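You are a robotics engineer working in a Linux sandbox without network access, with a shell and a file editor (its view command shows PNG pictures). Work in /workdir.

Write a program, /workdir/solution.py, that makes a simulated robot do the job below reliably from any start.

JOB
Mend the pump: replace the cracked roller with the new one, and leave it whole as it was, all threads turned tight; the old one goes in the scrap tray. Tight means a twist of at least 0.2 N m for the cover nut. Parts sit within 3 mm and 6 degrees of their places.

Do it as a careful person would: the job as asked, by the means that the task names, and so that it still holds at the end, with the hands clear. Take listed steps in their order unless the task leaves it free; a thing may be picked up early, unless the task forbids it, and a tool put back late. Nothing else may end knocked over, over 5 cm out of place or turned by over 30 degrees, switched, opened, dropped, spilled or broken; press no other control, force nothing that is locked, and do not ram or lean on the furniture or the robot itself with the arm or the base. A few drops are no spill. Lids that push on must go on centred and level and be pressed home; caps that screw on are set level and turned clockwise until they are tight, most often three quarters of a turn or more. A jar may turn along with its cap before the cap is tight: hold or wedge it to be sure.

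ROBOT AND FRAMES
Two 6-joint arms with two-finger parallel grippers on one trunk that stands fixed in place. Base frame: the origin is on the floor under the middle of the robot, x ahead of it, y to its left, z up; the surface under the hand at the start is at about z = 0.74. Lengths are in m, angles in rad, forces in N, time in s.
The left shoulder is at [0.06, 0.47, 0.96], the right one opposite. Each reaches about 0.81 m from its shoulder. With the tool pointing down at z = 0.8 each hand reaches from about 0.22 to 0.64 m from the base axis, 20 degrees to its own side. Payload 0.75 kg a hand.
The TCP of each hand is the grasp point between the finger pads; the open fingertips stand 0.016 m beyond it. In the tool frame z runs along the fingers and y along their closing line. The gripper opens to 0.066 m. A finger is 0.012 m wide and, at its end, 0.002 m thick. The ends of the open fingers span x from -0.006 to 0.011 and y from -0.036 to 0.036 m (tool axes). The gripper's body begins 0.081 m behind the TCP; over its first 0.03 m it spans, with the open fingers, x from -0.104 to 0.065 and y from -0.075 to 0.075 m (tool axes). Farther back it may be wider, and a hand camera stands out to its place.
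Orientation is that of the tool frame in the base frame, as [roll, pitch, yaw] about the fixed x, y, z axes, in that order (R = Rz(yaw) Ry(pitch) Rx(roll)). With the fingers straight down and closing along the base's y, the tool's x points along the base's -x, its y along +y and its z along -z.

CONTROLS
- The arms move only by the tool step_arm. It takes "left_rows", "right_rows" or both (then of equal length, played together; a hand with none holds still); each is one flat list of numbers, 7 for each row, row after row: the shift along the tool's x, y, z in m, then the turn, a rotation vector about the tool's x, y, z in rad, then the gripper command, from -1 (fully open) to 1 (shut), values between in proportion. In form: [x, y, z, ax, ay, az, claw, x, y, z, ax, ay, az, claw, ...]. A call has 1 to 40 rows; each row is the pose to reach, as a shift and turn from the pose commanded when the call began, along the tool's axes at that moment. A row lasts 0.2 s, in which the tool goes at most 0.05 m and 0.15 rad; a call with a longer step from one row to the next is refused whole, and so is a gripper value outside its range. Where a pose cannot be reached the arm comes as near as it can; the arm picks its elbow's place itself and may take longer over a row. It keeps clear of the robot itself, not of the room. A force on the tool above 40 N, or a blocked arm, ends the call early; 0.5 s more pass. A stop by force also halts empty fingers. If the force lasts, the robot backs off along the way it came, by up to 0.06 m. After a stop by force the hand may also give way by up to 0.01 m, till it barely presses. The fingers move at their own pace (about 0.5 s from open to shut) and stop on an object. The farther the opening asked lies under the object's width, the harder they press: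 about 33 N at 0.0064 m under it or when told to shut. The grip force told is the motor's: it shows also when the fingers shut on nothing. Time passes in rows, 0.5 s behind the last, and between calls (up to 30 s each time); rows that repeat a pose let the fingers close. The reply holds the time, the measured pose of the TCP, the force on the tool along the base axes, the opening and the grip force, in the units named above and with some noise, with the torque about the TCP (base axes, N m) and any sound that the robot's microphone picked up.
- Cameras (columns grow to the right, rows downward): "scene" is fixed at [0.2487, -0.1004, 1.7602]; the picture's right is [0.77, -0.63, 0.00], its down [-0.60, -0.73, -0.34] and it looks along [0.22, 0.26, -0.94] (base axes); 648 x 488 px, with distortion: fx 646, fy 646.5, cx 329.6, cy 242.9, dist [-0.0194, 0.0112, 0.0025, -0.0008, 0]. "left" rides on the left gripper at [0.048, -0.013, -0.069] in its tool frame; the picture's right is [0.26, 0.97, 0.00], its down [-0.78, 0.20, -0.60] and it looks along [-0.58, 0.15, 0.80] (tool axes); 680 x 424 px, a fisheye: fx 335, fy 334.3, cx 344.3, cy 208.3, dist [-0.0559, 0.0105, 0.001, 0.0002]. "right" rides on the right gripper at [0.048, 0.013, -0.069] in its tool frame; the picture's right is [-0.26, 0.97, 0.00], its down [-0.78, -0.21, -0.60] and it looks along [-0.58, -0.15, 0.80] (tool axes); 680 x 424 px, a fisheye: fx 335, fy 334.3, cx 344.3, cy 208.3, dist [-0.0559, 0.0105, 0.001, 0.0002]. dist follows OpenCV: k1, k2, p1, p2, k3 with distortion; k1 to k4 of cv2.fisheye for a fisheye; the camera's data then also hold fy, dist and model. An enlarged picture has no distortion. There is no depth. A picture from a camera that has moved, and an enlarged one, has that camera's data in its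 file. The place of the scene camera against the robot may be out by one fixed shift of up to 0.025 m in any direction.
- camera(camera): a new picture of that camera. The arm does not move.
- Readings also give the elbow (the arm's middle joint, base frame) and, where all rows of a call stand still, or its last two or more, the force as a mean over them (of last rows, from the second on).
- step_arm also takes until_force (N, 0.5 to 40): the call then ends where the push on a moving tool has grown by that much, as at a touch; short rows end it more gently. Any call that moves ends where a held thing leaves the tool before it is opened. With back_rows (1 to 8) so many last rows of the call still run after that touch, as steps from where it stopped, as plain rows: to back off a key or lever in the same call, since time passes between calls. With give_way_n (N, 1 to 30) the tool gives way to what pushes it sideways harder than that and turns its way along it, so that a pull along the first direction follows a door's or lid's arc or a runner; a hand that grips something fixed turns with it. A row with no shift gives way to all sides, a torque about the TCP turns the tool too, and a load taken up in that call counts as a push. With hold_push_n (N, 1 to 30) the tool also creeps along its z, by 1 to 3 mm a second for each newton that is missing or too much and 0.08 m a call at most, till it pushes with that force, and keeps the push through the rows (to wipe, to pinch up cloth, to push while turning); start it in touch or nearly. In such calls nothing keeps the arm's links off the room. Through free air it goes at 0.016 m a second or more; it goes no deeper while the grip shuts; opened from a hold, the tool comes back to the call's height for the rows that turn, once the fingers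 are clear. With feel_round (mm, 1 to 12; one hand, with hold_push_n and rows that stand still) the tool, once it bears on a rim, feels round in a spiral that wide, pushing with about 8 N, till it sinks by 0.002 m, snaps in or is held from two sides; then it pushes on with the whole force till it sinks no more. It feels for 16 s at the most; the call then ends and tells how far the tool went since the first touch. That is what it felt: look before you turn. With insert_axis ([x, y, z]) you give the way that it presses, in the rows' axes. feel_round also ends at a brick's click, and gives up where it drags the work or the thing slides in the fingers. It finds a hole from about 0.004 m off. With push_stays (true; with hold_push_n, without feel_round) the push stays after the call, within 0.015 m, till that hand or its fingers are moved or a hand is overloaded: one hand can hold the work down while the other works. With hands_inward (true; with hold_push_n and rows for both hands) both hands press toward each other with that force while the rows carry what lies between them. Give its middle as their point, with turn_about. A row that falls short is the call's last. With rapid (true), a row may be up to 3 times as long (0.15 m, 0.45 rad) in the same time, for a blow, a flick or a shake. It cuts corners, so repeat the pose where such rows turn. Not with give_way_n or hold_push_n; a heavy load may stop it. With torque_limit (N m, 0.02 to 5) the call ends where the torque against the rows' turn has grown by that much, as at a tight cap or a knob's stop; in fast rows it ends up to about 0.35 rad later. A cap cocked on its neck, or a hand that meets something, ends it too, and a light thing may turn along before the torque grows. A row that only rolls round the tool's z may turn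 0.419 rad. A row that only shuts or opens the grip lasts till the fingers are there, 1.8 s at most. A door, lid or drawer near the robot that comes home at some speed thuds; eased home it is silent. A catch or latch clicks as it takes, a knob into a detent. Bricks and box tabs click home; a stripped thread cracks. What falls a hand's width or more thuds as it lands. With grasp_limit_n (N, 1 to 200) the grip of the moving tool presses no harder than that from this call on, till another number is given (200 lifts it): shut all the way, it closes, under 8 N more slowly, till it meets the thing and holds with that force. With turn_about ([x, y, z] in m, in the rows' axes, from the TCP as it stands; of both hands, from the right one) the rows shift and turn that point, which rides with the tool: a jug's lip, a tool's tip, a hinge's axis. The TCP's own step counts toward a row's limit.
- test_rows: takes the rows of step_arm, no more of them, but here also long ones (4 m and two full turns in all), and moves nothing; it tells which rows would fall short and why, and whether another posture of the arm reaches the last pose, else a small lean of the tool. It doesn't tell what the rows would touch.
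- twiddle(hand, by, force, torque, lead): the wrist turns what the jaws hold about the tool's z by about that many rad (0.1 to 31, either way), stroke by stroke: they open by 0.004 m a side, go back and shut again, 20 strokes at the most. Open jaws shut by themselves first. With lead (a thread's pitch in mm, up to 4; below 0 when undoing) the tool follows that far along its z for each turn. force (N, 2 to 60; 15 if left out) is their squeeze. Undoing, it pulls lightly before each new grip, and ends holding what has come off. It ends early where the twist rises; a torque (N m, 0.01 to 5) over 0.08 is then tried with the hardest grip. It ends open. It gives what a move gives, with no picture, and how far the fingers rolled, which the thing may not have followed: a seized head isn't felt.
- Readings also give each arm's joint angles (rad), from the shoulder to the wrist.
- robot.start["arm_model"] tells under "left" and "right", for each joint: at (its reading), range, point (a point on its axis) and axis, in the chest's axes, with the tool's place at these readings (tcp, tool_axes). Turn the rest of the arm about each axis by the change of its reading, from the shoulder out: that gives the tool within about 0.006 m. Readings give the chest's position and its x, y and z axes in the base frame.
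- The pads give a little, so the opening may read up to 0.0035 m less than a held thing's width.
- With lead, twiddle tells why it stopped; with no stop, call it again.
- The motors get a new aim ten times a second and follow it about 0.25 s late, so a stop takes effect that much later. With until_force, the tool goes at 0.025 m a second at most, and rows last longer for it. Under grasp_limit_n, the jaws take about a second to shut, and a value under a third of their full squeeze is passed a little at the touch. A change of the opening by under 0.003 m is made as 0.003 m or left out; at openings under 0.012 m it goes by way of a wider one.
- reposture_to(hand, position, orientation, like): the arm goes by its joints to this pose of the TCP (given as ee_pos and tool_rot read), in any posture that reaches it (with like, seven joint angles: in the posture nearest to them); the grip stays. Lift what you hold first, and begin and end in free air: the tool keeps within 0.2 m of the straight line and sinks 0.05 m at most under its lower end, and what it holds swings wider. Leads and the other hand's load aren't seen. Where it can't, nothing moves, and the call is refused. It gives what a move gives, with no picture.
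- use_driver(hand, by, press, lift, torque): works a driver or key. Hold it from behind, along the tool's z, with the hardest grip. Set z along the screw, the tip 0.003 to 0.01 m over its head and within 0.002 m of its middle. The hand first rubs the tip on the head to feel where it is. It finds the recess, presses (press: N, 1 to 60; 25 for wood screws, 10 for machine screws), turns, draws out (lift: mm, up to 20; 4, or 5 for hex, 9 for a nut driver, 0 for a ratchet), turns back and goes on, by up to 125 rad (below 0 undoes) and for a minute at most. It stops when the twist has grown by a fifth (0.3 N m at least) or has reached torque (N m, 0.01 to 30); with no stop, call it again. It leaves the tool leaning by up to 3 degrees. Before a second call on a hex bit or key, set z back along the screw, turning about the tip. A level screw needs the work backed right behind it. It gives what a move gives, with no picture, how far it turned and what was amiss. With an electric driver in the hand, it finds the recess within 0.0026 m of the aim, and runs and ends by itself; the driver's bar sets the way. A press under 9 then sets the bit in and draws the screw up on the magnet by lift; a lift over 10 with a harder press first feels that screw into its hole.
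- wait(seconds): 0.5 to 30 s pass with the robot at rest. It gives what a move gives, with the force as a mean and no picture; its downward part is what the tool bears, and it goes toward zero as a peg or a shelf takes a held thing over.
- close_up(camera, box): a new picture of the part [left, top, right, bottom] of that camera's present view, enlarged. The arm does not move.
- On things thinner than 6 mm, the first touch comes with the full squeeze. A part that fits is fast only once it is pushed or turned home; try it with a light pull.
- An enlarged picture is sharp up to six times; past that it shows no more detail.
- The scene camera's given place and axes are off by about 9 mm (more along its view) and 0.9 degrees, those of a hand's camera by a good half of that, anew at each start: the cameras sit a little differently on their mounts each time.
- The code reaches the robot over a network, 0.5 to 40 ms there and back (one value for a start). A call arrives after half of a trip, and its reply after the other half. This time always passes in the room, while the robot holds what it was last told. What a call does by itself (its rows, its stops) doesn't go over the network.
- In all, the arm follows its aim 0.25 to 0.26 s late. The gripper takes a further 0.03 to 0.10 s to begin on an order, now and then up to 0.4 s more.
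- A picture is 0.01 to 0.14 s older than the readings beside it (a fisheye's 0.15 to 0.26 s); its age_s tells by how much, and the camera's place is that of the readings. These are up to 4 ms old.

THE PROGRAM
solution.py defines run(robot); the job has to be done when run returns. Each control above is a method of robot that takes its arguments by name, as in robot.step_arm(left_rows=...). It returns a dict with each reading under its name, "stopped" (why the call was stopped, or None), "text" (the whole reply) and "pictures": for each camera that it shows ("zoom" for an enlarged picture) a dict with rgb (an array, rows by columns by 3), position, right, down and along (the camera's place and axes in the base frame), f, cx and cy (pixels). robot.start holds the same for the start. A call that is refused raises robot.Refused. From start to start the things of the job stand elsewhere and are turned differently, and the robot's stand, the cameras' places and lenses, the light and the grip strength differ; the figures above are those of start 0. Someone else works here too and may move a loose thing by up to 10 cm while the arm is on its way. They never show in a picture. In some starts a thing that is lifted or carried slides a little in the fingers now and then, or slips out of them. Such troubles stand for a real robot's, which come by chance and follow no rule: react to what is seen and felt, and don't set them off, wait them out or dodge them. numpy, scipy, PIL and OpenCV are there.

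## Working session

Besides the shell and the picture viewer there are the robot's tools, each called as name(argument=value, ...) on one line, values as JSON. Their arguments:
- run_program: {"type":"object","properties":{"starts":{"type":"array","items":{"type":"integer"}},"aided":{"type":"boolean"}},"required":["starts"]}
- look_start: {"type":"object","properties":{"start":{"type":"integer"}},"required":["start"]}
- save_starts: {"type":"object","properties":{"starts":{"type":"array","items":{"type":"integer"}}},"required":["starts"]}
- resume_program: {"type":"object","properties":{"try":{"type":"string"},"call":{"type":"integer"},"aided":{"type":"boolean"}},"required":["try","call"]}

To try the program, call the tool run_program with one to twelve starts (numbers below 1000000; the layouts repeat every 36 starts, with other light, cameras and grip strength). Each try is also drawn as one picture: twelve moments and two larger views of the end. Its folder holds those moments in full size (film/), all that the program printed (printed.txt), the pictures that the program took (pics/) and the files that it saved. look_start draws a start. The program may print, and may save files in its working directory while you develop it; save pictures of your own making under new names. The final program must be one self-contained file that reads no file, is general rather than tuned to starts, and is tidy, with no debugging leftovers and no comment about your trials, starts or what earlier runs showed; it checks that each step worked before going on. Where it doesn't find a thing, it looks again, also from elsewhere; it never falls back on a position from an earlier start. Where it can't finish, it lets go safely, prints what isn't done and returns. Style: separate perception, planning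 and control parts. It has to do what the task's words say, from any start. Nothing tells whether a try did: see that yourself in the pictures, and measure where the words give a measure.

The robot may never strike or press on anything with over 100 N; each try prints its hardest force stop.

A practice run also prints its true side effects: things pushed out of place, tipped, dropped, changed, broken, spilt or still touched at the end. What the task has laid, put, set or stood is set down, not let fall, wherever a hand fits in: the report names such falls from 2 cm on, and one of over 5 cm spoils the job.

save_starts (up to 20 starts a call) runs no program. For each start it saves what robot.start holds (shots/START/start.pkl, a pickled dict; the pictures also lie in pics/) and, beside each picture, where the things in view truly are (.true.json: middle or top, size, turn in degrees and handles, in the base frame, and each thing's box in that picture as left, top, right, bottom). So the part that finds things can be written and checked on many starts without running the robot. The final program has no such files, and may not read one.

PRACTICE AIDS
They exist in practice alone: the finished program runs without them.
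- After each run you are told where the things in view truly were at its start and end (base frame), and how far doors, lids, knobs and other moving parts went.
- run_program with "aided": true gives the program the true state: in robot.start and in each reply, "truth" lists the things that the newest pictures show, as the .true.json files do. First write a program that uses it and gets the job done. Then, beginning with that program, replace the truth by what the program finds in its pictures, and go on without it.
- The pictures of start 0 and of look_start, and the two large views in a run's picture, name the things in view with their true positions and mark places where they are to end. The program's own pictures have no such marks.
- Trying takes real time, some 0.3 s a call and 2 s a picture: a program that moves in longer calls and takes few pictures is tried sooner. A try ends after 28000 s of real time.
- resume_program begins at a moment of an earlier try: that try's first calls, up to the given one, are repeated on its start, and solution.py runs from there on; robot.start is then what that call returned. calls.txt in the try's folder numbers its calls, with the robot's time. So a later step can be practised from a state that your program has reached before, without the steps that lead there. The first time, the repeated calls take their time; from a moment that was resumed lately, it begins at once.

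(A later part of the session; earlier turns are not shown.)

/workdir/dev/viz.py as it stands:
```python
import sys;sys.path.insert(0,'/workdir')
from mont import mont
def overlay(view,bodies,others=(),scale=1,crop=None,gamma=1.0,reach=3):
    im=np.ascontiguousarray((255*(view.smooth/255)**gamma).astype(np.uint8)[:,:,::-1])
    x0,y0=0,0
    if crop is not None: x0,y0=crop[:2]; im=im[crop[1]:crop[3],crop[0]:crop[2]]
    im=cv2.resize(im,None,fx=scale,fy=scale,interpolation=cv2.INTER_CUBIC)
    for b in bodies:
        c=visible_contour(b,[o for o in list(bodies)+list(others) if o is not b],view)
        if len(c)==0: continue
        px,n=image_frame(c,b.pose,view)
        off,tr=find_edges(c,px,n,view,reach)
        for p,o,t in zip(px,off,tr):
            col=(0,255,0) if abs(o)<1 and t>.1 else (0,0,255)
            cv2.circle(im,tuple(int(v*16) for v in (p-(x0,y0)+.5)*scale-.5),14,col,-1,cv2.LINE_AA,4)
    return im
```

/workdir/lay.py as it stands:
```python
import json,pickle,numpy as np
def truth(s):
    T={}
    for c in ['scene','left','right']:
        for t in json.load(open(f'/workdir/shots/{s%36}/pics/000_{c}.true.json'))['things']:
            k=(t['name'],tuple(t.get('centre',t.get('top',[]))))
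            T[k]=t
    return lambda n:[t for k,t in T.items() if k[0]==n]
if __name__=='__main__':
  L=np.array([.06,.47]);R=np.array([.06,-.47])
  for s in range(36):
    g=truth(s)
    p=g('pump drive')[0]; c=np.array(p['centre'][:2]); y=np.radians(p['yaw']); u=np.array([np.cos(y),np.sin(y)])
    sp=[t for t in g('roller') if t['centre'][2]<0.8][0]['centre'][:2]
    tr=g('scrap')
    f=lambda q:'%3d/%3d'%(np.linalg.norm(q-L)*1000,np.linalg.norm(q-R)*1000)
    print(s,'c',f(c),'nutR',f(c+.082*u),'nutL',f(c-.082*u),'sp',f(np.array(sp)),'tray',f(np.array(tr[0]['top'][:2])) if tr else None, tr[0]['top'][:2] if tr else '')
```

```bash
cd /workdir; cat src/i_job.py
```

```text
# ============================================================================ the job

ATTEMPTS = 6


class Job:
    """The steps of the repair. Each goes by the state of the scene, so it can be tried again."""

    def __init__(self, robot):
        start = robot.start
        chest = Pose(start["chest position"], np.array(start["chest axes"]).T)
        calibration = Calibration({side: Chain(start["arm_model"][side], chest) for side in ("left", "right")})
        self.scene = Scene(robot, calibration)
        self.left, self.right = (Hand(Arm(robot, side, calibration), self.scene) for side in ("left", "right"))
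        self.hand = self.left

    def steps(self):
        scene = self.scene
        near, far = scene.nuts
        return [("find the pump, the new roller and the scrap tray", self.survey),
                ("bring the pump within reach", partial(self.move_pump, self.left.plan.tow)),
                *((f"take off the {part.name}", partial(self.remove, part))
                  for part in (far, near, scene.cover, scene.cap, scene.plate)),
                ("take out the cracked roller", self.take_out_roller),
                *((f"fit the {part.name}", partial(self.install, part))
                  for part in (scene.spare, scene.plate, scene.cap, scene.cover)),
                (f"put on the {near.name}", partial(self.put_on, near)),
                (f"screw on the {far.name}", partial(self.screw_on, far)),
                ("leave the pump near its place", partial(self.move_pump, self.left.plan.tow_back)),
                (f"tighten the {near.name}", partial(self.screw_on, near)),
                ("put the cracked roller in the scrap tray", self.scrap)]

    def use(self, hand):
        """Work with this hand from now on; the other one gets out of the way."""
        if hand is not self.hand:
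            self.hand.rest()
            self.hand = hand
        return hand

    def survey(self):
        self.right.rest()
        self.left.search(self.scene.spare, self.scene.tray, views=3)

    def move_pump(self, plan):
        for _ in range(3):
            tow = plan()
            if tow:
                self.left.tow_pump(*tow)

    def remove(self, part):
        if part.bearer == PUMP:
            if part.kind is NUT:
                self.left.unscrew(part)
            self.left.take_from_pump(part)
            self.left.park(part)

    def find_cracked_roller(self):
        hand, scene = self.left, self.scene
        for heading in (270, 180, 225):
            hand.close_in(lambda: scene.pump @ Pose(spot(0, 0, 185).p, upright(heading * DEG)), hand.look_at_pump)
            if scene.see_rollers():
                return
        raise Mishap("no roller looks cracked")

    def take_out_roller(self):
        """The cracked roller goes straight on to the tray; after a mishap it waits till the board is clear."""
        roller = self.scene.cracked
        if not roller.seat:
            self.find_cracked_roller()
        if roller.bearer == PUMP:
            self.left.take_from_pump(roller)
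            self.scrap()

    def scrap(self):
        """Take the cracked roller to the tray; where the left hand cannot reach that, by way of the right."""
        roller = self.scene.cracked
        if roller.bearer == BENCH and self.left.plan.grasp(roller, roller.pose):
            self.left.take_from_bench(roller)
        if roller.bearer is self.left.arm and not self.left.plan.scrap_pose(roller, 32 * DEG):
            self.left.park(roller, self.right.plan)
        if roller.bearer == BENCH:
            self.use(self.right).search(roller, views=2)
            self.right.take_from_bench(roller)
        if roller.bearer is self.hand.arm:
            self.deliver(roller)
        self.use(self.left)

    def deliver(self, roller):
        hand, tray = self.hand, self.scene.tray

        def goal():
            tool = hand.plan.scrap_pose(roller, 42 * DEG)
            if not tool:
                raise Mishap("the scrap tray is out of reach")
            return tool

        hand.travel(hand.plan.within_reach(goal().raised(90 * MM)))
        hand.look_at(tray)
        hand.set_down(roller, goal())
        roller.bearer = None
        hand.look_at(tray)
        if not self.scene.see_scrap():
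            raise Mishap("the cracked roller does not show in the tray")

    def fetch(self, part):
        """Get a part into the hand, the right way up and with the hand upright over it."""
        if part.bearer == PUMP:
            return self.left.take_from_pump(part)
        for _ in range(6):
            if not self.left.take_from_bench(part):
                self.left.park(part)
            elif part.fallen:
                self.left.tip_over(part)
            else:
                return None
        raise Mishap(f"there is no good hold on the {part.name}")

    def install(self, part):
        self.fetch(part)
        self.left.put_in_pump(part, push=(12 if part.kind is CAP else 6) * MM)
        self.left.check_home(part)

    def put_on(self, nut):
        if nut.bearer == PUMP:
            self.left.over_seat(nut)
        else:
            self.fetch(nut)
            self.left.put_in_pump(nut, above_seat=THREAD)
        self.left.run_down(nut)

    def screw_on(self, nut):
        self.put_on(nut)
        self.left.tighten(nut)
        self.left.check_home(nut)

    def recover(self):
        """Get clear after a mishap and find what has been lost."""
        self.hand.get_clear()
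        self.use(self.left)
        for part in self.scene.parts[::-1]:
            if part.lost:
                self.left.find(part)

    def give_up(self):
        """Free the hand: what it holds goes on the board or, with no room there, into the pump."""
        try:
            self.hand.get_clear()
        except Mishap:
            held = self.scene.held_by(self.hand.arm)
            if held:
                self.hand.put_in_pump(held)

    def attempt(self, step):
        """Try a step some times; gives the reason why it failed, or None."""
        reason = None
        for _ in range(ATTEMPTS):
            try:
                if reason:
                    self.recover()
                return step()
            except (Mishap, self.scene.robot.Refused) as mishap:
                reason = str(mishap)
        return reason

    def run(self):
        steps = self.steps()
        for number, (name, step) in enumerate(steps):
            reason = self.attempt(step)
            if reason:
                print(f"Could not {name}: {reason}. Not done: {'; '.join(name for name, _ in steps[number:])}.")
                self.attempt(self.give_up)
                break
        else:
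            print("The pump is mended and closed, and the cracked roller is in the scrap tray.")
        self.attempt(self.hand.rest)


def run(robot):
    Job(robot).run()
```

```bash
cd /workdir; cat src/h_hand.py
```

```text
# ============================================================================ control: the skills of a hand

THREAD = 6 * MM
STROKES_PER_THREAD = 36
TIGHT, TIGHT_ENOUGH = 0.32, 0.235
BORNE = 15.0
NUDGES = np.vstack([np.zeros((2, 2)), circle(1.5 * MM, 4)[[0, 2, 1, 3]]])


class Hand:
    """What one hand can do. Each skill raises Mishap where it does not come off."""

    def __init__(self, arm, scene):
        self.arm, self.scene, self.plan = arm, scene, Planner(arm, scene)

    # ---- going and looking

    def travel(self, target):
        *way, last = self.plan.route(target) if self.scene.pump else [target]
        for pose in way:
            self.arm.move(pose, rest=0)
        self.arm.move(last, 0.02, rest=3)

    def rise(self, height):
        self.arm.move(self.plan.within_reach(self.arm.pose.raised(height)), 0.01)

    def rest(self):
        self.travel(REST[self.arm.side])

    def calibrate(self):
        """Find how the camera sits on the hand, against a background on which the fingertips show."""
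        if self.arm.side in self.scene.calibration.mounts:
            return
        self.arm.set_grip(FULL_OPENING)
        fits, pictures = [], []
        for pose in self.plan.viewpoints()[:6]:
            self.travel(pose)
            fits.append(self.scene.see_mount(self.arm, pictures))
            if len(fits) > 1 and fits[-1][0] > 0.94:
                break
        self.scene.calibration.mounts[self.arm.side] = max(fits[1:], key=lambda fit: fit[0])[1]

    def search(self, *things, views=1):
        """Look from one viewpoint after another till these things have been seen, and the pump so many times."""
        self.calibrate()
        missing = list(things)
        for pose in self.plan.viewpoints():
            self.travel(pose)
            views -= self.scene.look(self.arm)
            missing = [thing for thing in missing if not (self.scene.pump and self.scene.see_loose(thing))]
            if not missing and views <= 0:
                return
        raise Mishap(f"the {missing[0].name if missing else 'pump'} is not to be found")

    def find(self, part):
        """Look for a lost part and make sure of it from close by; failing that, look on its pin or stud."""
        def shows_from(pose):
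            self.travel(self.plan.within_reach(pose))
            self.scene.look(self.arm)
            part.bearer, part.unsure = None, True
            return self.scene.see_loose(part)

        self.arm.set_grip(FULL_OPENING)
        for pose in self.plan.viewpoints():
            if shows_from(pose) and (part.bearer != BENCH or shows_from(self.plan.overlook(part))):
                return
        if part.seat:
            self.over_seat(part.fitted())
            offset = self.scene.see_on_pump(part)
            if offset is not None:
                part.pose = part.seat.raised(offset[2])
                return
        part.bearer = None
        raise Mishap(f"the {part.name} is not to be found")

    def look_at_pump(self, aside=None):
        if not self.scene.look(self.arm, aside):
            raise Mishap("the pump does not show")
        held = self.scene.held_by(self.arm)
        if held:
            self.check_grip(held)
            self.scene.see_in_hand(held)

    def look_at(self, thing):
        self.scene.look(self.arm)
        if not self.scene.see_on_bench(thing):
            thing.bearer = None
            raise Mishap(f"the {thing.name} is no longer where it was")

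    def close_in(self, goal, look):
        """Go to a pose that depends on what is seen, till a look from there agrees with it."""
        for _ in range(4):
            target = goal()
            self.travel(self.plan.within_reach(target))
            look()
            if norm((goal().p - target.p)[:2]) < 7 * MM:
                return
        raise Mishap("the goal keeps moving")

    def over_seat(self, part):
        self.arm.set_grip(wide_enough(part))
        self.close_in(lambda: self.plan.seat_grip(part).raised(HOVER), lambda: self.look_at_pump(part))

    # ---- taking and putting

    def check_grip(self, part):
        if abs(self.arm.opening - part.kind.width * MM) > 3 * MM:
            raise Mishap(f"the {part.name} is not in the fingers as it should be")

    def grip(self, part, goal, look):
        """Come down round a part, make sure that it is still there, and shut the fingers on it."""
        target = goal()
        self.arm.settle(target.raised(20 * MM), within=1.2 * MM, height=3 * MM)
        self.arm.settle(target)
        look()
        if norm(goal().p - target.p) > 4 * MM:
            raise Mishap(f"the {part.name} has moved")
        self.arm.settle(goal())
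        self.arm.set_grip(SHUT, 3)
        if self.arm.opening < part.kind.width * MM / 2:
            part.bearer = None
        self.check_grip(part)

    def hold(self, part):
        self.scene.put(part, self.arm, self.scene.pose_of(part))
        part.unsure, part.ground = False, 0.0
        part.square_up()

    def foot_level(self, part):
        return self.scene.pump.inverse()(self.scene.pose_of(part).p)[2]

    def take_from_pump(self, part):
        self.over_seat(part)
        self.grip(part, lambda: self.plan.seat_grip(part), lambda: self.look_at_pump(part))
        self.hold(part)
        self.draw_off(part)

    def draw_off(self, part):
        """Lift a part straight off its pin or stud."""
        start = self.arm.pose
        for _ in range(12):
            if self.foot_level(part) > part.entry + 4 * MM:
                return self.check_grip(part)
            risen = self.arm.pose.p[2] - start.p[2]
            self.arm.move(start.raised(risen + (5 if risen < 4 * MM else 10) * MM), 0.003, rest=1)
        raise Mishap(f"the {part.name} does not come off")

    def take_from_bench(self, part, choose=None):
        """Pick a part up, by the best grasp or by one chosen for its pose; tells whether the hand stood upright."""
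        def goal():
            nonlocal chosen, seen, kind
            if part.kind is not kind or norm(part.pose.p - seen.p) > 6 * MM:
                chosen, seen, kind = choose(part.pose), part.pose, part.kind
            if not chosen:
                raise Mishap(f"there is no way to get at the {part.name}")
            turn = wrap(part.pose.yaw - seen.yaw, kind.symmetry) if kind.symmetry else 0
            return chosen.turned(UP * turn, seen.p).shifted(part.pose.p - seen.p)

        chosen = seen = kind = None
        choose = choose or partial(self.plan.grasp, part)
        if not choose(part.pose):
            self.arm.set_grip(FULL_OPENING)
            self.close_in(lambda: self.plan.overlook(part), lambda: self.look_at(part))
        self.arm.set_grip(wide_enough(part))
        self.close_in(lambda: goal().raised(HOVER), lambda: self.look_at(part))
        self.grip(part, goal, lambda: self.look_at(part))
        self.hold(part)
        self.rise(25 * MM)
        self.check_grip(part)
        return angle_between(chosen.axis, -UP) < 3 * DEG

    def tip_over(self, part):
        """Turn the held, fallen part a quarter turn nearer to standing.

        It is laid down, taken again with the hand leaning steeply, and set down leaning the other way.
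        """
        kind, (laying, heading) = part.kind, self.plan.turning_place(part)
        self.set_down(part, laying)
        self.take_from_bench(part, partial(end_grip, kind, heading=heading))
        middle, tool = self.scene.pose_of(part)(UP * kind.prisms[0].middle * MM), self.arm.pose
        part.kind, part.unsure = part.attitudes[part.attitudes.index(kind) - 1], True
        tipped = Pose(middle, rot(2 * STEEP * tool.R[:, 1]) @ rot_z(tool.yaw - part.kind.heading))
        self.scene.put(part, self.arm, tipped @ spot(0, 0, -part.kind.prisms[0].middle - 2.5))
        self.park(part)

    def set_down(self, part, tool):
        """Lower the held part till the ground takes it, at about this pose of the tool, and let go."""
        self.travel(self.plan.within_reach(tool.raised(22 * MM)))
        self.check_grip(part)
        self.arm.settle(tool.raised(7 * MM), within=2 * MM, height=2 * MM)
        for depth in np.arange(0, 17, 2) * MM:
            before = self.arm.pose.p[2]
            self.arm.move(tool.raised(-depth), 0.003, rest=1, free=False)
            halted = before - self.arm.pose.p[2] < 0.8 * MM and self.arm.pose.p[2] - tool.p[2] + depth > 2.5 * MM
            if halted or self.arm.force[2] > BORNE:
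                break
        self.check_grip(part)
        pose = self.scene.pose_of(part)
        self.arm.let_go(wide_enough(part))
        self.scene.put(part, BENCH, Pose(pose.p, swing(pose.axis, UP) @ pose.R))
        self.rise(HOVER)

    def park(self, part, taker=None):
        self.set_down(part, self.plan.parking(part, taker) @ part.pose.inverse())
        self.look_at(part)

    def put_in_pump(self, part, above_seat=0.0, push=6 * MM):
        """Lead the held part over its pin or stud and down to rest; push is how far the aim may lead it."""
        def tool(level, nudge=(0, 0)):
            seated = self.plan.seated(part).shifted((*nudge, level - part.seat.p[2]))
            return self.plan.within_reach(seated @ part.pose.inverse(), part.pose.p)

        rest = part.seat.p[2] + above_seat
        self.scene.look(self.arm)
        self.scene.see_in_hand(part)
        self.close_in(lambda: tool(self.scene.pump_height + 22 * MM), self.look_at_pump)
        for nudge in NUDGES:
            self.close_in(lambda: tool(part.entry + 12 * MM), self.look_at_pump)
            if self.lower(part, partial(tool, nudge=nudge), rest, push):
                break
            self.draw_off(part)
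        else:
            raise Mishap(f"the {part.name} does not go on")
        self.check_grip(part)
        self.arm.let_go(wide_enough(part))
        part.bearer, part.pose = PUMP, part.seat.raised(above_seat)

    def lower(self, part, tool, rest, push):
        """Go down in stages; tells whether the part got to rest rather than stood on something."""
        arm = self.arm
        ready = arm.swung(arm.joints_for(tool(part.entry - 1 * MM)), 5.5 * MM)
        arm.settle(self.scene.calibration.tool(arm.side, ready), within=0.5 * MM, patience=8)
        level = part.entry - 4 * MM
        arm.sink(self.foot_level(part) - level)
        if self.foot_level(part) > part.entry - 2 * MM:
            level -= 2.5 * MM
            arm.sink(self.foot_level(part) - level)
        while True:
            foot = self.foot_level(part)
            if foot - level > (push if foot < part.entry - 1.5 * MM else 5 * MM) or level < rest - push + 4 * MM:
                return abs(foot - rest) < 2.5 * MM
            level = min(max(level - 6 * MM, rest - 2.5 * MM), level - 2.5 * MM)
            arm.move(tool(level), 0.003, rest=1, free=False)

    def offset_from_seat(self, part):
        """How far a part is from its seat, seen from where the hand is or else from a little higher."""
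        for _ in range(3):
            self.look_at_pump(part)
            offset = self.scene.see_on_pump(part)
            if offset is not None:
                return offset
            self.rise(15 * MM)
        part.bearer = None
        raise Mishap(f"the {part.name} does not show in its place")

    def check_home(self, part):
        self.rise(20 * MM)
        offset = self.offset_from_seat(part)
        if norm(offset[:2]) > 2.5 * MM or abs(offset[2]) > 1.8 * MM:
            part.pose = part.seat.shifted(offset)
            raise Mishap(f"the {part.name} is not home")

    def get_clear(self):
        """After a mishap: leave a held part on its pin or stud or else on the board, and look at the pump afresh."""
        arm, held = self.arm, self.scene.held_by(self.arm)
        if held:
            arm.set_grip(SHUT, 2)
            foot = self.scene.pump.inverse()(self.scene.pose_of(held).p)
            if arm.opening < held.kind.width * MM / 2:
                held.bearer = None
            elif norm((foot - held.seat.p)[:2]) < 8 * MM and foot[2] < held.entry - 2 * MM:
                held.fitted()
        if not self.scene.held_by(arm):
            arm.let_go(max(arm.opening, 36 * MM))
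        self.search()
        if self.scene.held_by(arm):
            self.park(held)

    # ---- turning the nuts

    def nut_height(self, nut):
        nut.pose = nut.seat.raised(float(np.clip(self.offset_from_seat(nut)[2], 0, THREAD)))
        return nut.pose.p[2] - nut.seat.p[2]

    def begin_stroke(self, nut, way):
        """Open fingers round the nut, turned back by half a stroke; way is 1 to undo and -1 to do up."""
        target = self.plan.seat_grip(nut) @ Pose().spun(way * STROKE / 2)
        if norm((target.p - self.arm.pose.p)[:2]) > 3 * MM:
            self.arm.settle(target.raised(16 * MM), within=1.2 * MM, height=3 * MM)
        self.arm.settle(target, height=2 * MM, patience=3)
        return self.arm.slack()

    def spin(self, nut, way, strokes=4):
        """Turn a nut by quick strokes of the wrist, with a light grip; the hand bears down so as not to ride up."""
        start = self.begin_stroke(nut, way) + 0.4 * self.arm.FRICTION * SHOULDER
        aims = [start + way * STROKE * third / 3 * ROLL for third in (0, 1, 2, 3, 3, 3, 2, 1, 0, 0)]
        grips = [(NUT.width - (4 if way > 0 else 2.5)) * MM] * 5 + [(NUT.width + 7) * MM] * 5
        if not self.arm.send(aims * strokes, grips * strokes, may_stop=True):
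            self.arm.let_go(grips[-1])

    def unscrew(self, nut):
        """Turn a nut till it has risen by its thread and rises no more."""
        self.over_seat(nut)
        self.arm.settle(self.plan.seat_grip(nut))
        height = self.nut_height(nut)
        for _ in range(14):
            before = height
            self.spin(nut, 1)
            self.spin(nut, 1)
            height = self.nut_height(nut)
            if height > THREAD - 1 * MM and height - before < 0.6 * MM:
                return
        raise Mishap(f"the {nut.name} does not come loose")

    def run_down(self, nut):
        """Spin a nut down to within about a turn of its seat."""
        for _ in range(12):
            left = int((self.nut_height(nut) - 1 * MM) / THREAD * STROKES_PER_THREAD)
            if left < 3:
                return
            for strokes in (min(left, 4), min(left - 4, 4)):
                if strokes > 0:
                    self.spin(nut, -1, strokes)
        raise Mishap(f"the {nut.name} does not take its thread")

    def tighten(self, nut):
        """Turn a nut stroke by stroke till it meets the cover, then slowly till it is tight.

        Where the fingers slip before the full twist, somewhat less will do if two grips have reached it.
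        """
        bearing, twists = False, np.zeros(24)
        for stroke in range(len(twists)):
            start = self.begin_stroke(nut, -1)
            idle = np.mean([self.twist_after(0) for _ in range(6)]) if bearing else 0.0
            self.arm.send([start] * 3, [SHUT] * 3)
            self.check_grip(nut)
            if bearing:
                twists[stroke] = self.wring(idle)
                bearing = twists[stroke] > 0.12
            else:
                aims = [start - STROKE * sixth / 6 * ROLL for sixth in range(1, 7)]
                bearing = not self.arm.send(aims, may_stop=True, torque_limit=0.15)
            self.arm.let_go((NUT.width + 7) * MM)
            if twists.max() > TIGHT or np.sum(twists > TIGHT_ENOUGH) > 1:
                nut.fitted()
                return
        raise Mishap(f"the {nut.name} does not get tight")

    def twist_after(self, turn):
        """Roll the wrist clockwise and tell the twist against it (N m)."""
        self.arm.send([self.arm.aim - turn * ROLL] * 3)
        return -self.arm.torque @ self.arm.read_pose.axis

    def wring(self, idle):
        """Twist the gripped nut in small steps till it is tight or the twist grows no more; tells the most twist."""
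        twists, means = [], []
        for _ in range(int(STROKE / (1.5 * DEG))):
            twists.append(self.twist_after(1.5 * DEG) - idle)
            means.append(sum(twists[-3:]) / 3)
            if means[-1] > TIGHT or max(means) > TIGHT_ENOUGH and np.argmax(means) < len(means) - 8:
                break
        return float(max(means))

    def tow_pump(self, nut, shift):
        """Draw or push the pump over the board by one of its nuts."""
        self.over_seat(nut)
        self.grip(nut, lambda: self.plan.seat_grip(nut), lambda: self.look_at_pump(nut))
        scene, start, place = self.scene, self.arm.pose, self.scene.pump.p
        self.arm.drag(shift)
        self.arm.let_go(wide_enough(nut))
        scene.pump = towed(scene.pump, nut, (self.arm.pose.p - start.p) * (1, 1, 0))
        scene.calibration.doubt_pump(4 * MM, 3 * DEG, scene.pump)
        try:
            self.rise(HOVER)
            self.look_at_pump()
        finally:
            scene.pump_shift = scene.pump_shift + (scene.pump.p - place) * (1, 1, 0)
```

```bash
cd /workdir; cat src/e_scene.py
```

```text
# ============================================================================ perception: what lies where

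PUMP, BENCH = "pump", "bench"
LANDMARKS = (NUT, CAP)
PADS = np.array([0.0, 0.0, 9 * MM])
PLAINLY = 0.72


class Mishap(Exception):
    """A step did not go as planned."""


@dataclass(eq=False)
class Part:
    """A loose thing, with its pose in the frame of its bearer: the pump, the bench, an arm or None (unknown).

    seat is its place in the pump and entry the height at which it meets its pin or stud on the way
    there. Once it has been lost it is unsure which way up it rests, and its ground may be off the board.
    """
    name: str
    kind: Kind
    seat: Pose = None
    entry: float = 0.0
    bearer: object = None
    pose: Pose = None
    unsure: bool = False
    ground: float = 0.0

    def __post_init__(self):
        self.standing = self.kind

    @property
    def fallen(self):
        return self.kind is not self.standing

    @property
    def attitudes(self):
        return (self.standing, *self.standing.fallen)

    @property
    def lost(self):
        return self.bearer is None and self.pose is not None

    def square_up(self):
        """The fingers centre a held thing between them, and turn one with flat sides in line with them."""
        turn = wrap(self.pose.inverse().yaw - self.kind.heading, math.pi) if self.kind.flat_sided else 0.0
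        self.pose = self.pose.shifted(self.pose.p * (0, -1, 0)) @ Pose().spun(turn)

    def fitted(self):
        self.kind, self.bearer, self.pose = self.standing, PUMP, self.seat
        return self


def spot(x, y, z):
    return Pose(np.array([x, y, z]) * MM)


def rounds(doubt, view, point):
    """Search ranges for a fit, from wide enough for this doubt down to two pixels."""
    pixels = 3 * math.sqrt(np.linalg.eigvalsh(doubt[:3, :3]).max()) * view.focal[0] / norm(point - view.pose.p)
    first = float(np.clip(pixels, 8, 22))
    return (first, *np.geomspace(first, 2, 4 + int(first / 6)), 2)


class Scene:
    """What is known of the pump, its parts and the bare board. The see_ methods read the newest picture."""

    def __init__(self, robot, calibration):
        self.robot, self.calibration = robot, calibration
        self.arm = self.view = self.pump = None
        self.pump_shift = np.zeros(3)
        self.floor = np.zeros(GRID.shape[:2], np.float32)
        self.nuts = [Part(f"{name} cover nut", NUT, spot(side * STUD_X, 0, 100), STUD_TOP * MM).fitted()
                     for name, side in (("left", -1), ("right", 1))]
        self.cover = Part("cover", COVER, spot(0, 0, 95), STUD_TOP * MM).fitted()
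        self.cap = Part("shaft cap", CAP, spot(0, 0, 133), SHAFT_TOP * MM).fitted()
        self.plate = Part("roller plate", PLATE, spot(0, 0, 112), SHAFT_TOP * MM).fitted()
        self.spare = Part("new roller", ROLLER, entry=PIN_TOP * MM)
        self.cracked = Part("cracked roller", CRACKED_ROLLER, entry=PIN_TOP * MM)
        self.tray = Part("scrap tray", TRAY)
        self.parts = [*self.nuts, self.cover, self.cap, self.plate, self.spare, self.cracked, self.tray]

    @property
    def level(self):
        return self.calibration.pump().p[2]

    @property
    def pump_height(self):
        """The top of the pump, with any lost part taken to be in it."""
        return max([SHAFT_TOP * MM] + [(part.seat if part.lost else part.pose).p[2] + part.kind.height * MM
                                       for part in self.parts if part.bearer == PUMP or part.lost and part.seat])

    def frame(self, bearer):
        return self.pump if bearer == PUMP else Pose() if bearer == BENCH else bearer.pose

    def pose_of(self, part):
        return self.frame(part.bearer) @ part.pose

    def put(self, part, bearer, pose):
        part.bearer, part.pose = bearer, self.frame(bearer).inverse() @ pose

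    def held_by(self, arm):
        return next((part for part in self.parts if part.bearer is arm), None)

    def pump_solids(self, but=None):
        """The drive and what sits in it; the parts that have play only hide things."""
        return DRIVE.solids + [replace(prism.moved(*part.pose.p / MM), weight=prism.weight * (part.kind in LANDMARKS))
                               for part in self.parts for prism in part.kind.prisms
                               if part.bearer == PUMP and part is not but]

    def loose_bodies(self, bearers, but=None):
        return [Body(part.kind.solids, self.pose_of(part)) for part in self.parts
                if part.bearer in bearers and part is not but]

    def fingers(self):
        return Body(finger_hulls(self.arm.opening), self.arm.pose)

    def hiders(self, but=None):
        pump = [Body(self.pump_solids(but), self.pump)] if self.pump else []
        return [self.fingers(), *pump, *self.loose_bodies((BENCH, self.arm), but)]

    def see_mount(self, arm, earlier):
        """Find how the camera sits on the hand; tells how well the fingertips showed.

        They show best against the lightest background of this picture and the earlier ones, which it joins.
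        """
        picture = self.robot.close_up(camera=arm.side, box=[180, 40, 510, 370])["pictures"]["zoom"]
        earlier.append(picture["rgb"])
        view = View({**picture, "rgb": np.max(earlier, axis=0)}, arm.read_pose.inverse() @ camera_pose(picture))
        return fit_mount(view, arm.opening)

    def look(self, arm, aside=None):
        """Take a picture and tell whether the pump shows in it. aside is a part whose place in it is in doubt."""
        picture = self.robot.camera(camera=arm.side)["pictures"][arm.side]
        self.arm, self.view = arm, View(picture, self.calibration.camera(arm.side, arm.q))
        seen = self.see_pump(aside)
        if self.pump:
            votes = Chart(self.view, self.level, self.hiders()).layer("board", 0)
            near = np.linalg.norm(GRID - self.view.pose.p[:2], axis=2) < 1.3 * (self.view.pose.p[2] - self.level)
            self.floor = np.where(near & (np.abs(votes) > 0.5), votes, self.floor)
        return seen

    def see_pump(self, aside):
        """Fit the pump where it stood; if it is not there, wherever its colours show."""
        calibration = self.calibration
        state, doubt = calibration.state, calibration.doubt
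        for shift, turn, pose in self.pump_guesses():
            calibration.doubt_pump(shift, turn, pose)
            if self.fit_pump(aside, 200 if pose else 60):
                return True
            calibration.state, calibration.doubt = state, doubt
        return False

    def pump_guesses(self):
        if self.pump:
            yield 0.7 * MM, 0.5 * DEG, None
            yield 5 * MM, 3 * DEG, None
        yaw = self.pump.yaw if self.pump else -math.pi / 2
        chart = Chart(self.view, self.level, [self.fingers(), *self.loose_bodies((self.arm,))])
        for score, pose in chart.match(DRIVE, count=2):
            if score > 0.25:
                yield 15 * MM, 6 * DEG, Pose(pose.p, rot_z(yaw + wrap(pose.yaw - yaw, math.pi)))

    def fit_pump(self, aside, least):
        arm, view, guess = self.arm, self.view, self.calibration.pump()
        pivot = guess((0, 0, 0.1))
        slopes, doubt = self.calibration.expectation(arm.side, arm.q, pivot)
        others = [self.fingers(), *self.loose_bodies((BENCH, arm))]
        if aside and aside.bearer == PUMP:
            others.append(Body(aside.kind.solids, guess @ aside.pose))
        fit = fit_body(Body(self.pump_solids(aside), guess), others, view, doubt, pivot, rounds(doubt, view, pivot))
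        if fit.share < 0.68 or fit.count < least or fit.surprise(doubt) > 35:
            return False
        self.calibration.learn(slopes, doubt, fit)
        seen = view.pose.inverse() @ fit.pose
        view.pose = self.calibration.camera(arm.side, arm.q)
        self.pump = view.pose @ seen
        return True

    def fit_part(self, part, guesses, doubt, pivot, least=0.6):
        """The fit of a part that shows near one of these bodies or, more plainly, somewhat farther off; else None."""
        hiders = self.hiders(part)
        for doubt, least in ((doubt, least), (9 * doubt, PLAINLY)):
            fit = max((fit_body(guess, hiders, self.view, doubt, pivot, rounds(doubt, self.view, pivot))
                       for guess in guesses), key=lambda fit: fit.merit)
            if fit.share > least and fit.count >= 20 and fit.surprise(doubt) < 30:
                return fit
        return None

    def fit_resting(self, part, kind, pose, least):
        top = pose((0, 0, kind.height * MM))
        slack = 1.5 * MM + 0.015 * norm(top - self.view.pose.p)
        doubt = spread(np.array([slack, slack, 1.2 * MM]), np.array([0.3, 0.3, 4]) * DEG)
        turnable = kind is PLATE or kind.flat_sided and kind is not part.standing
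        turns = np.arange(0, 120 if kind is PLATE else 360, 12) * DEG if turnable else [0]
        return self.fit_part(part, [Body(kind.solids, pose.spun(turn)) for turn in turns], doubt, top, least)

    def grounds(self):
        """Where a fallen thing may come to rest: the heights of board, pump and table, with their cells of the grid."""
        board, points = self.board(), self.pump.inverse()(cell_points(self.level).reshape(-1, 3))
        return [(0.0, board), (BOX_TOP * MM, DRIVE.solids[0].distance(points / MM).reshape(board.shape) < 0),
                (-BOARD_THICKNESS * MM, ndimage.binary_dilation(board, iterations=30) & ~board)]

    def candidates(self, part, kinds, was):
        """Kinds and poses for a thing: round the place where it was, and where the colours suggest it."""
        yield from ((part.kind, was.shifted((*way, 0))) for way in circle(10 * MM, 6) if was)
        for height, cells in self.grounds() if part.unsure else self.grounds()[:1]:
            chart = Chart(self.view, self.level + height, self.hiders(part))
            yield from ((kind, pose) for kind in kinds for score, pose in chart.match(kind, cells - 1.0, count=5)
                        if score > (0.4 if kind is part.standing else 0.6))

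    def see_on_bench(self, part):
        """Measure the place of a thing on the bench, even if it has been moved or has fallen."""
        kinds = part.attitudes if part.unsure else (part.kind,)
        was = part.bearer == BENCH and Pose([*part.pose.p[:2], self.level + part.ground], rot_z(part.pose.yaw))
        same_place = [(kind, was) for kind in kinds if was]
        for guesses, least, merit in ((same_place, 0.6, 0), (self.candidates(part, kinds, was), PLAINLY, 50)):
            fits = [(self.fit_resting(part, kind, pose, least), kind, pose) for kind, pose in guesses]
            fits = [entry for entry in fits if entry[0] and entry[0].merit > merit]
            if fits:
                fit, part.kind, pose = max(fits, key=lambda entry: entry[0].merit)
                turn = wrap(was.yaw - fit.pose.yaw) if was and part.kind.symmetry else 0.0
                self.put(part, BENCH, fit.pose.spun(turn and turn - wrap(turn, part.kind.symmetry)))
                part.ground = pose.p[2] - self.level
                return True
        return False

    def see_scrap(self):
        """Whether the cracked roller's brown shows in the tray."""
        brown = Chart(self.view, self.level, [self.fingers()]).layer("brown", 22) > 0.3
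        inside = TRAY.solids[0].distance(self.tray.pose.inverse()(cell_points(self.level)[brown]) / MM) < 0
        if inside.sum() * CELL ** 2 > (12 * MM) ** 2:
            self.cracked.bearer = self.tray
        return self.cracked.bearer is self.tray

    def see_loose(self, part):
        return self.see_on_bench(part) or (part is self.cracked and self.see_scrap())

    def see_in_hand(self, part):
        """Measure how a thing sits in the fingers."""
        part.square_up()
        tool, twist = self.arm.pose, 0.05 if part.kind.flat_sided else 1.2
        doubt = spread(np.array([1.5, 0.5, 1.5]) * MM, np.array([0.7, 2, twist]) * DEG, tool.R)
        fit = self.fit_part(part, [Body(part.kind.solids, self.pose_of(part))], doubt, tool(PADS))
        if fit:
            self.put(part, self.arm, fit.pose)
        return bool(fit)

    def see_on_pump(self, part):
        """How far a part lies from its seat, along the pump's axes; None if it does not show there."""
        pose = self.pose_of(part)
        doubt = spread(np.array([0.8, 0.8, 2.5]) * MM, np.array([0.7, 0.7, 2]) * DEG)
        fit = self.fit_part(part, [Body(part.kind.solids, pose)], doubt, pose((0, 0, part.kind.height * MM)))
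        return fit and self.pump.inverse()(fit.pose.p) - part.seat.p

    def see_rollers(self):
        """Find how the rotor stands and which of its rollers is the worn, brown one."""
        chart = Chart(self.view, self.level, [self.fingers()])
        face = np.column_stack([circle(7.5, 12), np.full(12, 112)])

        def likeness(turn):
            return np.mean([chart.vote(tint, self.pump((face + (*pin, 0)) * MM @ rot_z(turn).T))
                            for tint, pin in zip(("brown", "light", "light"), PINS)])

        turn = max(np.arange(-180, 180, 3) * DEG, key=likeness)
        if likeness(turn) < 0.4:
            return False
        kinds = (CRACKED_ROLLER, ROLLER, ROLLER)
        rotor = [solid.moved(*pin, 82) for kind, pin in zip(kinds, PINS) for solid in kind.solids]
        fit = fit_body(Body(rotor, self.pump @ Pose().spun(turn)), [self.fingers(), Body(DRIVE.solids, self.pump)],
                       self.view, spread(0.5 * MM, np.array([0.1, 0.1, 6]) * DEG), self.pump((0, 0, 0.112)),
                       (12, 8, 5, 3, 2, 2))
        if fit.share < 0.6:
            return False
        rotor = Pose().spun((self.pump.inverse() @ fit.pose).yaw)
        self.cracked.seat, *sound = (rotor @ spot(*pin, 82) for pin in PINS)
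        self.spare.seat = self.cracked.fitted().seat
        self.parts += [Part("roller", ROLLER, seat).fitted() for seat in sound]
        self.plate.seat = self.plate.seat.spun(wrap(rotor.yaw, PLATE.symmetry))
        return True

    def board(self):
        """The cells of the grid that lie on the board."""
        bare = ndimage.binary_opening(self.floor > 0, iterations=3)
        labels, count = ndimage.label(bare)
        sizes = ndimage.sum(bare, labels, np.arange(count + 1))
        cells = np.argwhere(sizes[labels] > 0.1 * sizes.max())[:, ::-1].astype(np.int32)
        board = np.zeros(bare.shape, np.uint8)
        if len(cells):
            cv2.fillConvexPoly(board, cv2.convexHull(cells), 1)
        return board > 0
```

View /workdir/runs/048_start229/film.png

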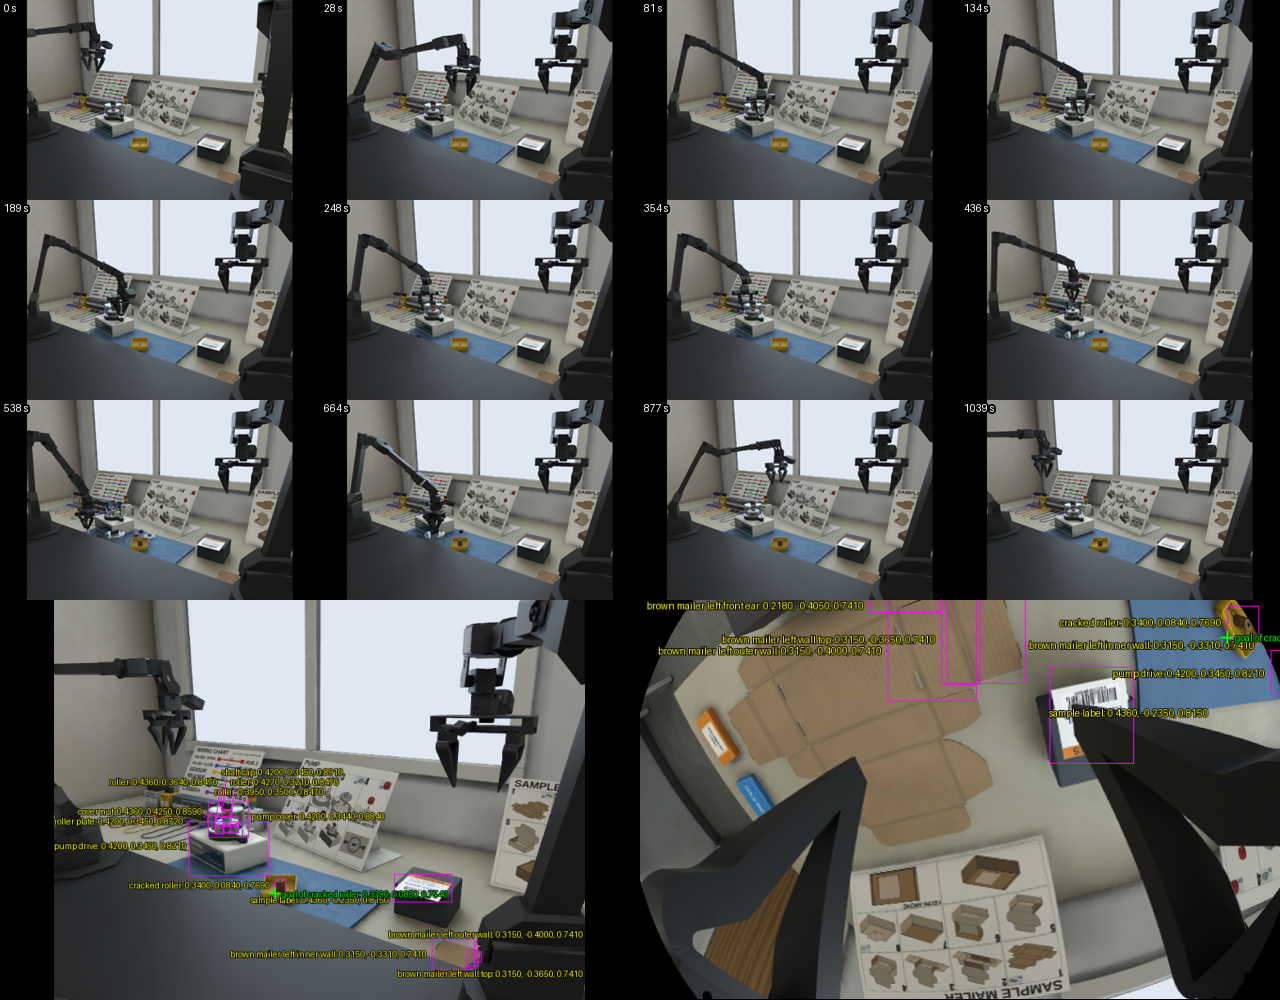

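```bash
cd /workdir; sed -n 1,200p dev/off.py | head -90; grep -n "84[0-9]\.[0-9]" runs/048_start229/calls.txt | cut -c1-250; grep -n "83[5-9]\.[0-9]" runs/048_start229/calls.txt | cut -c1-200
```

```text
import glob,pickle,sys,os
for _f in sorted(glob.glob('/workdir/src/*.py'))+['/workdir/dev/viz.py','/workdir/dev/wrap.py']:
    exec(compile(open(_f).read(),_f,'exec'))
from lay import truth
LOGF=sys.stdout;DEV['record']=False
class Fake:
    Refused=KeyError
    def __init__(s,reply): s.start=s.reply=reply
    def camera(s,camera): return s.reply
def at_start(s):
    st=pickle.load(open(f'/workdir/shots/{s}/start.pkl','rb'));DEV['robot']=Fake(st);j=DEV['job']=Job(DEV['robot']);return j,st
def replay(run,n,look=True):
    d=pickle.load(open(glob.glob('/workdir/runs/%s*/look%03d.pkl'%(run,n))[0],'rb'));r=d['reply']
    for p in r['pictures'].values(): p['rgb']=cv2.imdecode(p['rgb'],-1)
    DEV['robot']=Fake(r);j,aside,arm=loads(d['job']);DEV['job']=j
    if look: j.scene.look(arm,aside)
    return j,j.scene
def show(sc,scale=1,crop=None):
    H=sc.hiders();return overlay(sc.view,H[1:],H[:1],scale,crop)
428:428 842.1 s step_arm
429:429 843.0 s step_arm
430:430 844.5 s step_arm
431:431 847.7 s step_arm
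432:432 847.7 s camera
433:433 848.8 s step_arm
423:423 835.9 s step_arm
424:424 835.9 s camera
425:425 837.7 s step_arm
426:426 839.4 s step_arm
427:427 839.5 s camera
```

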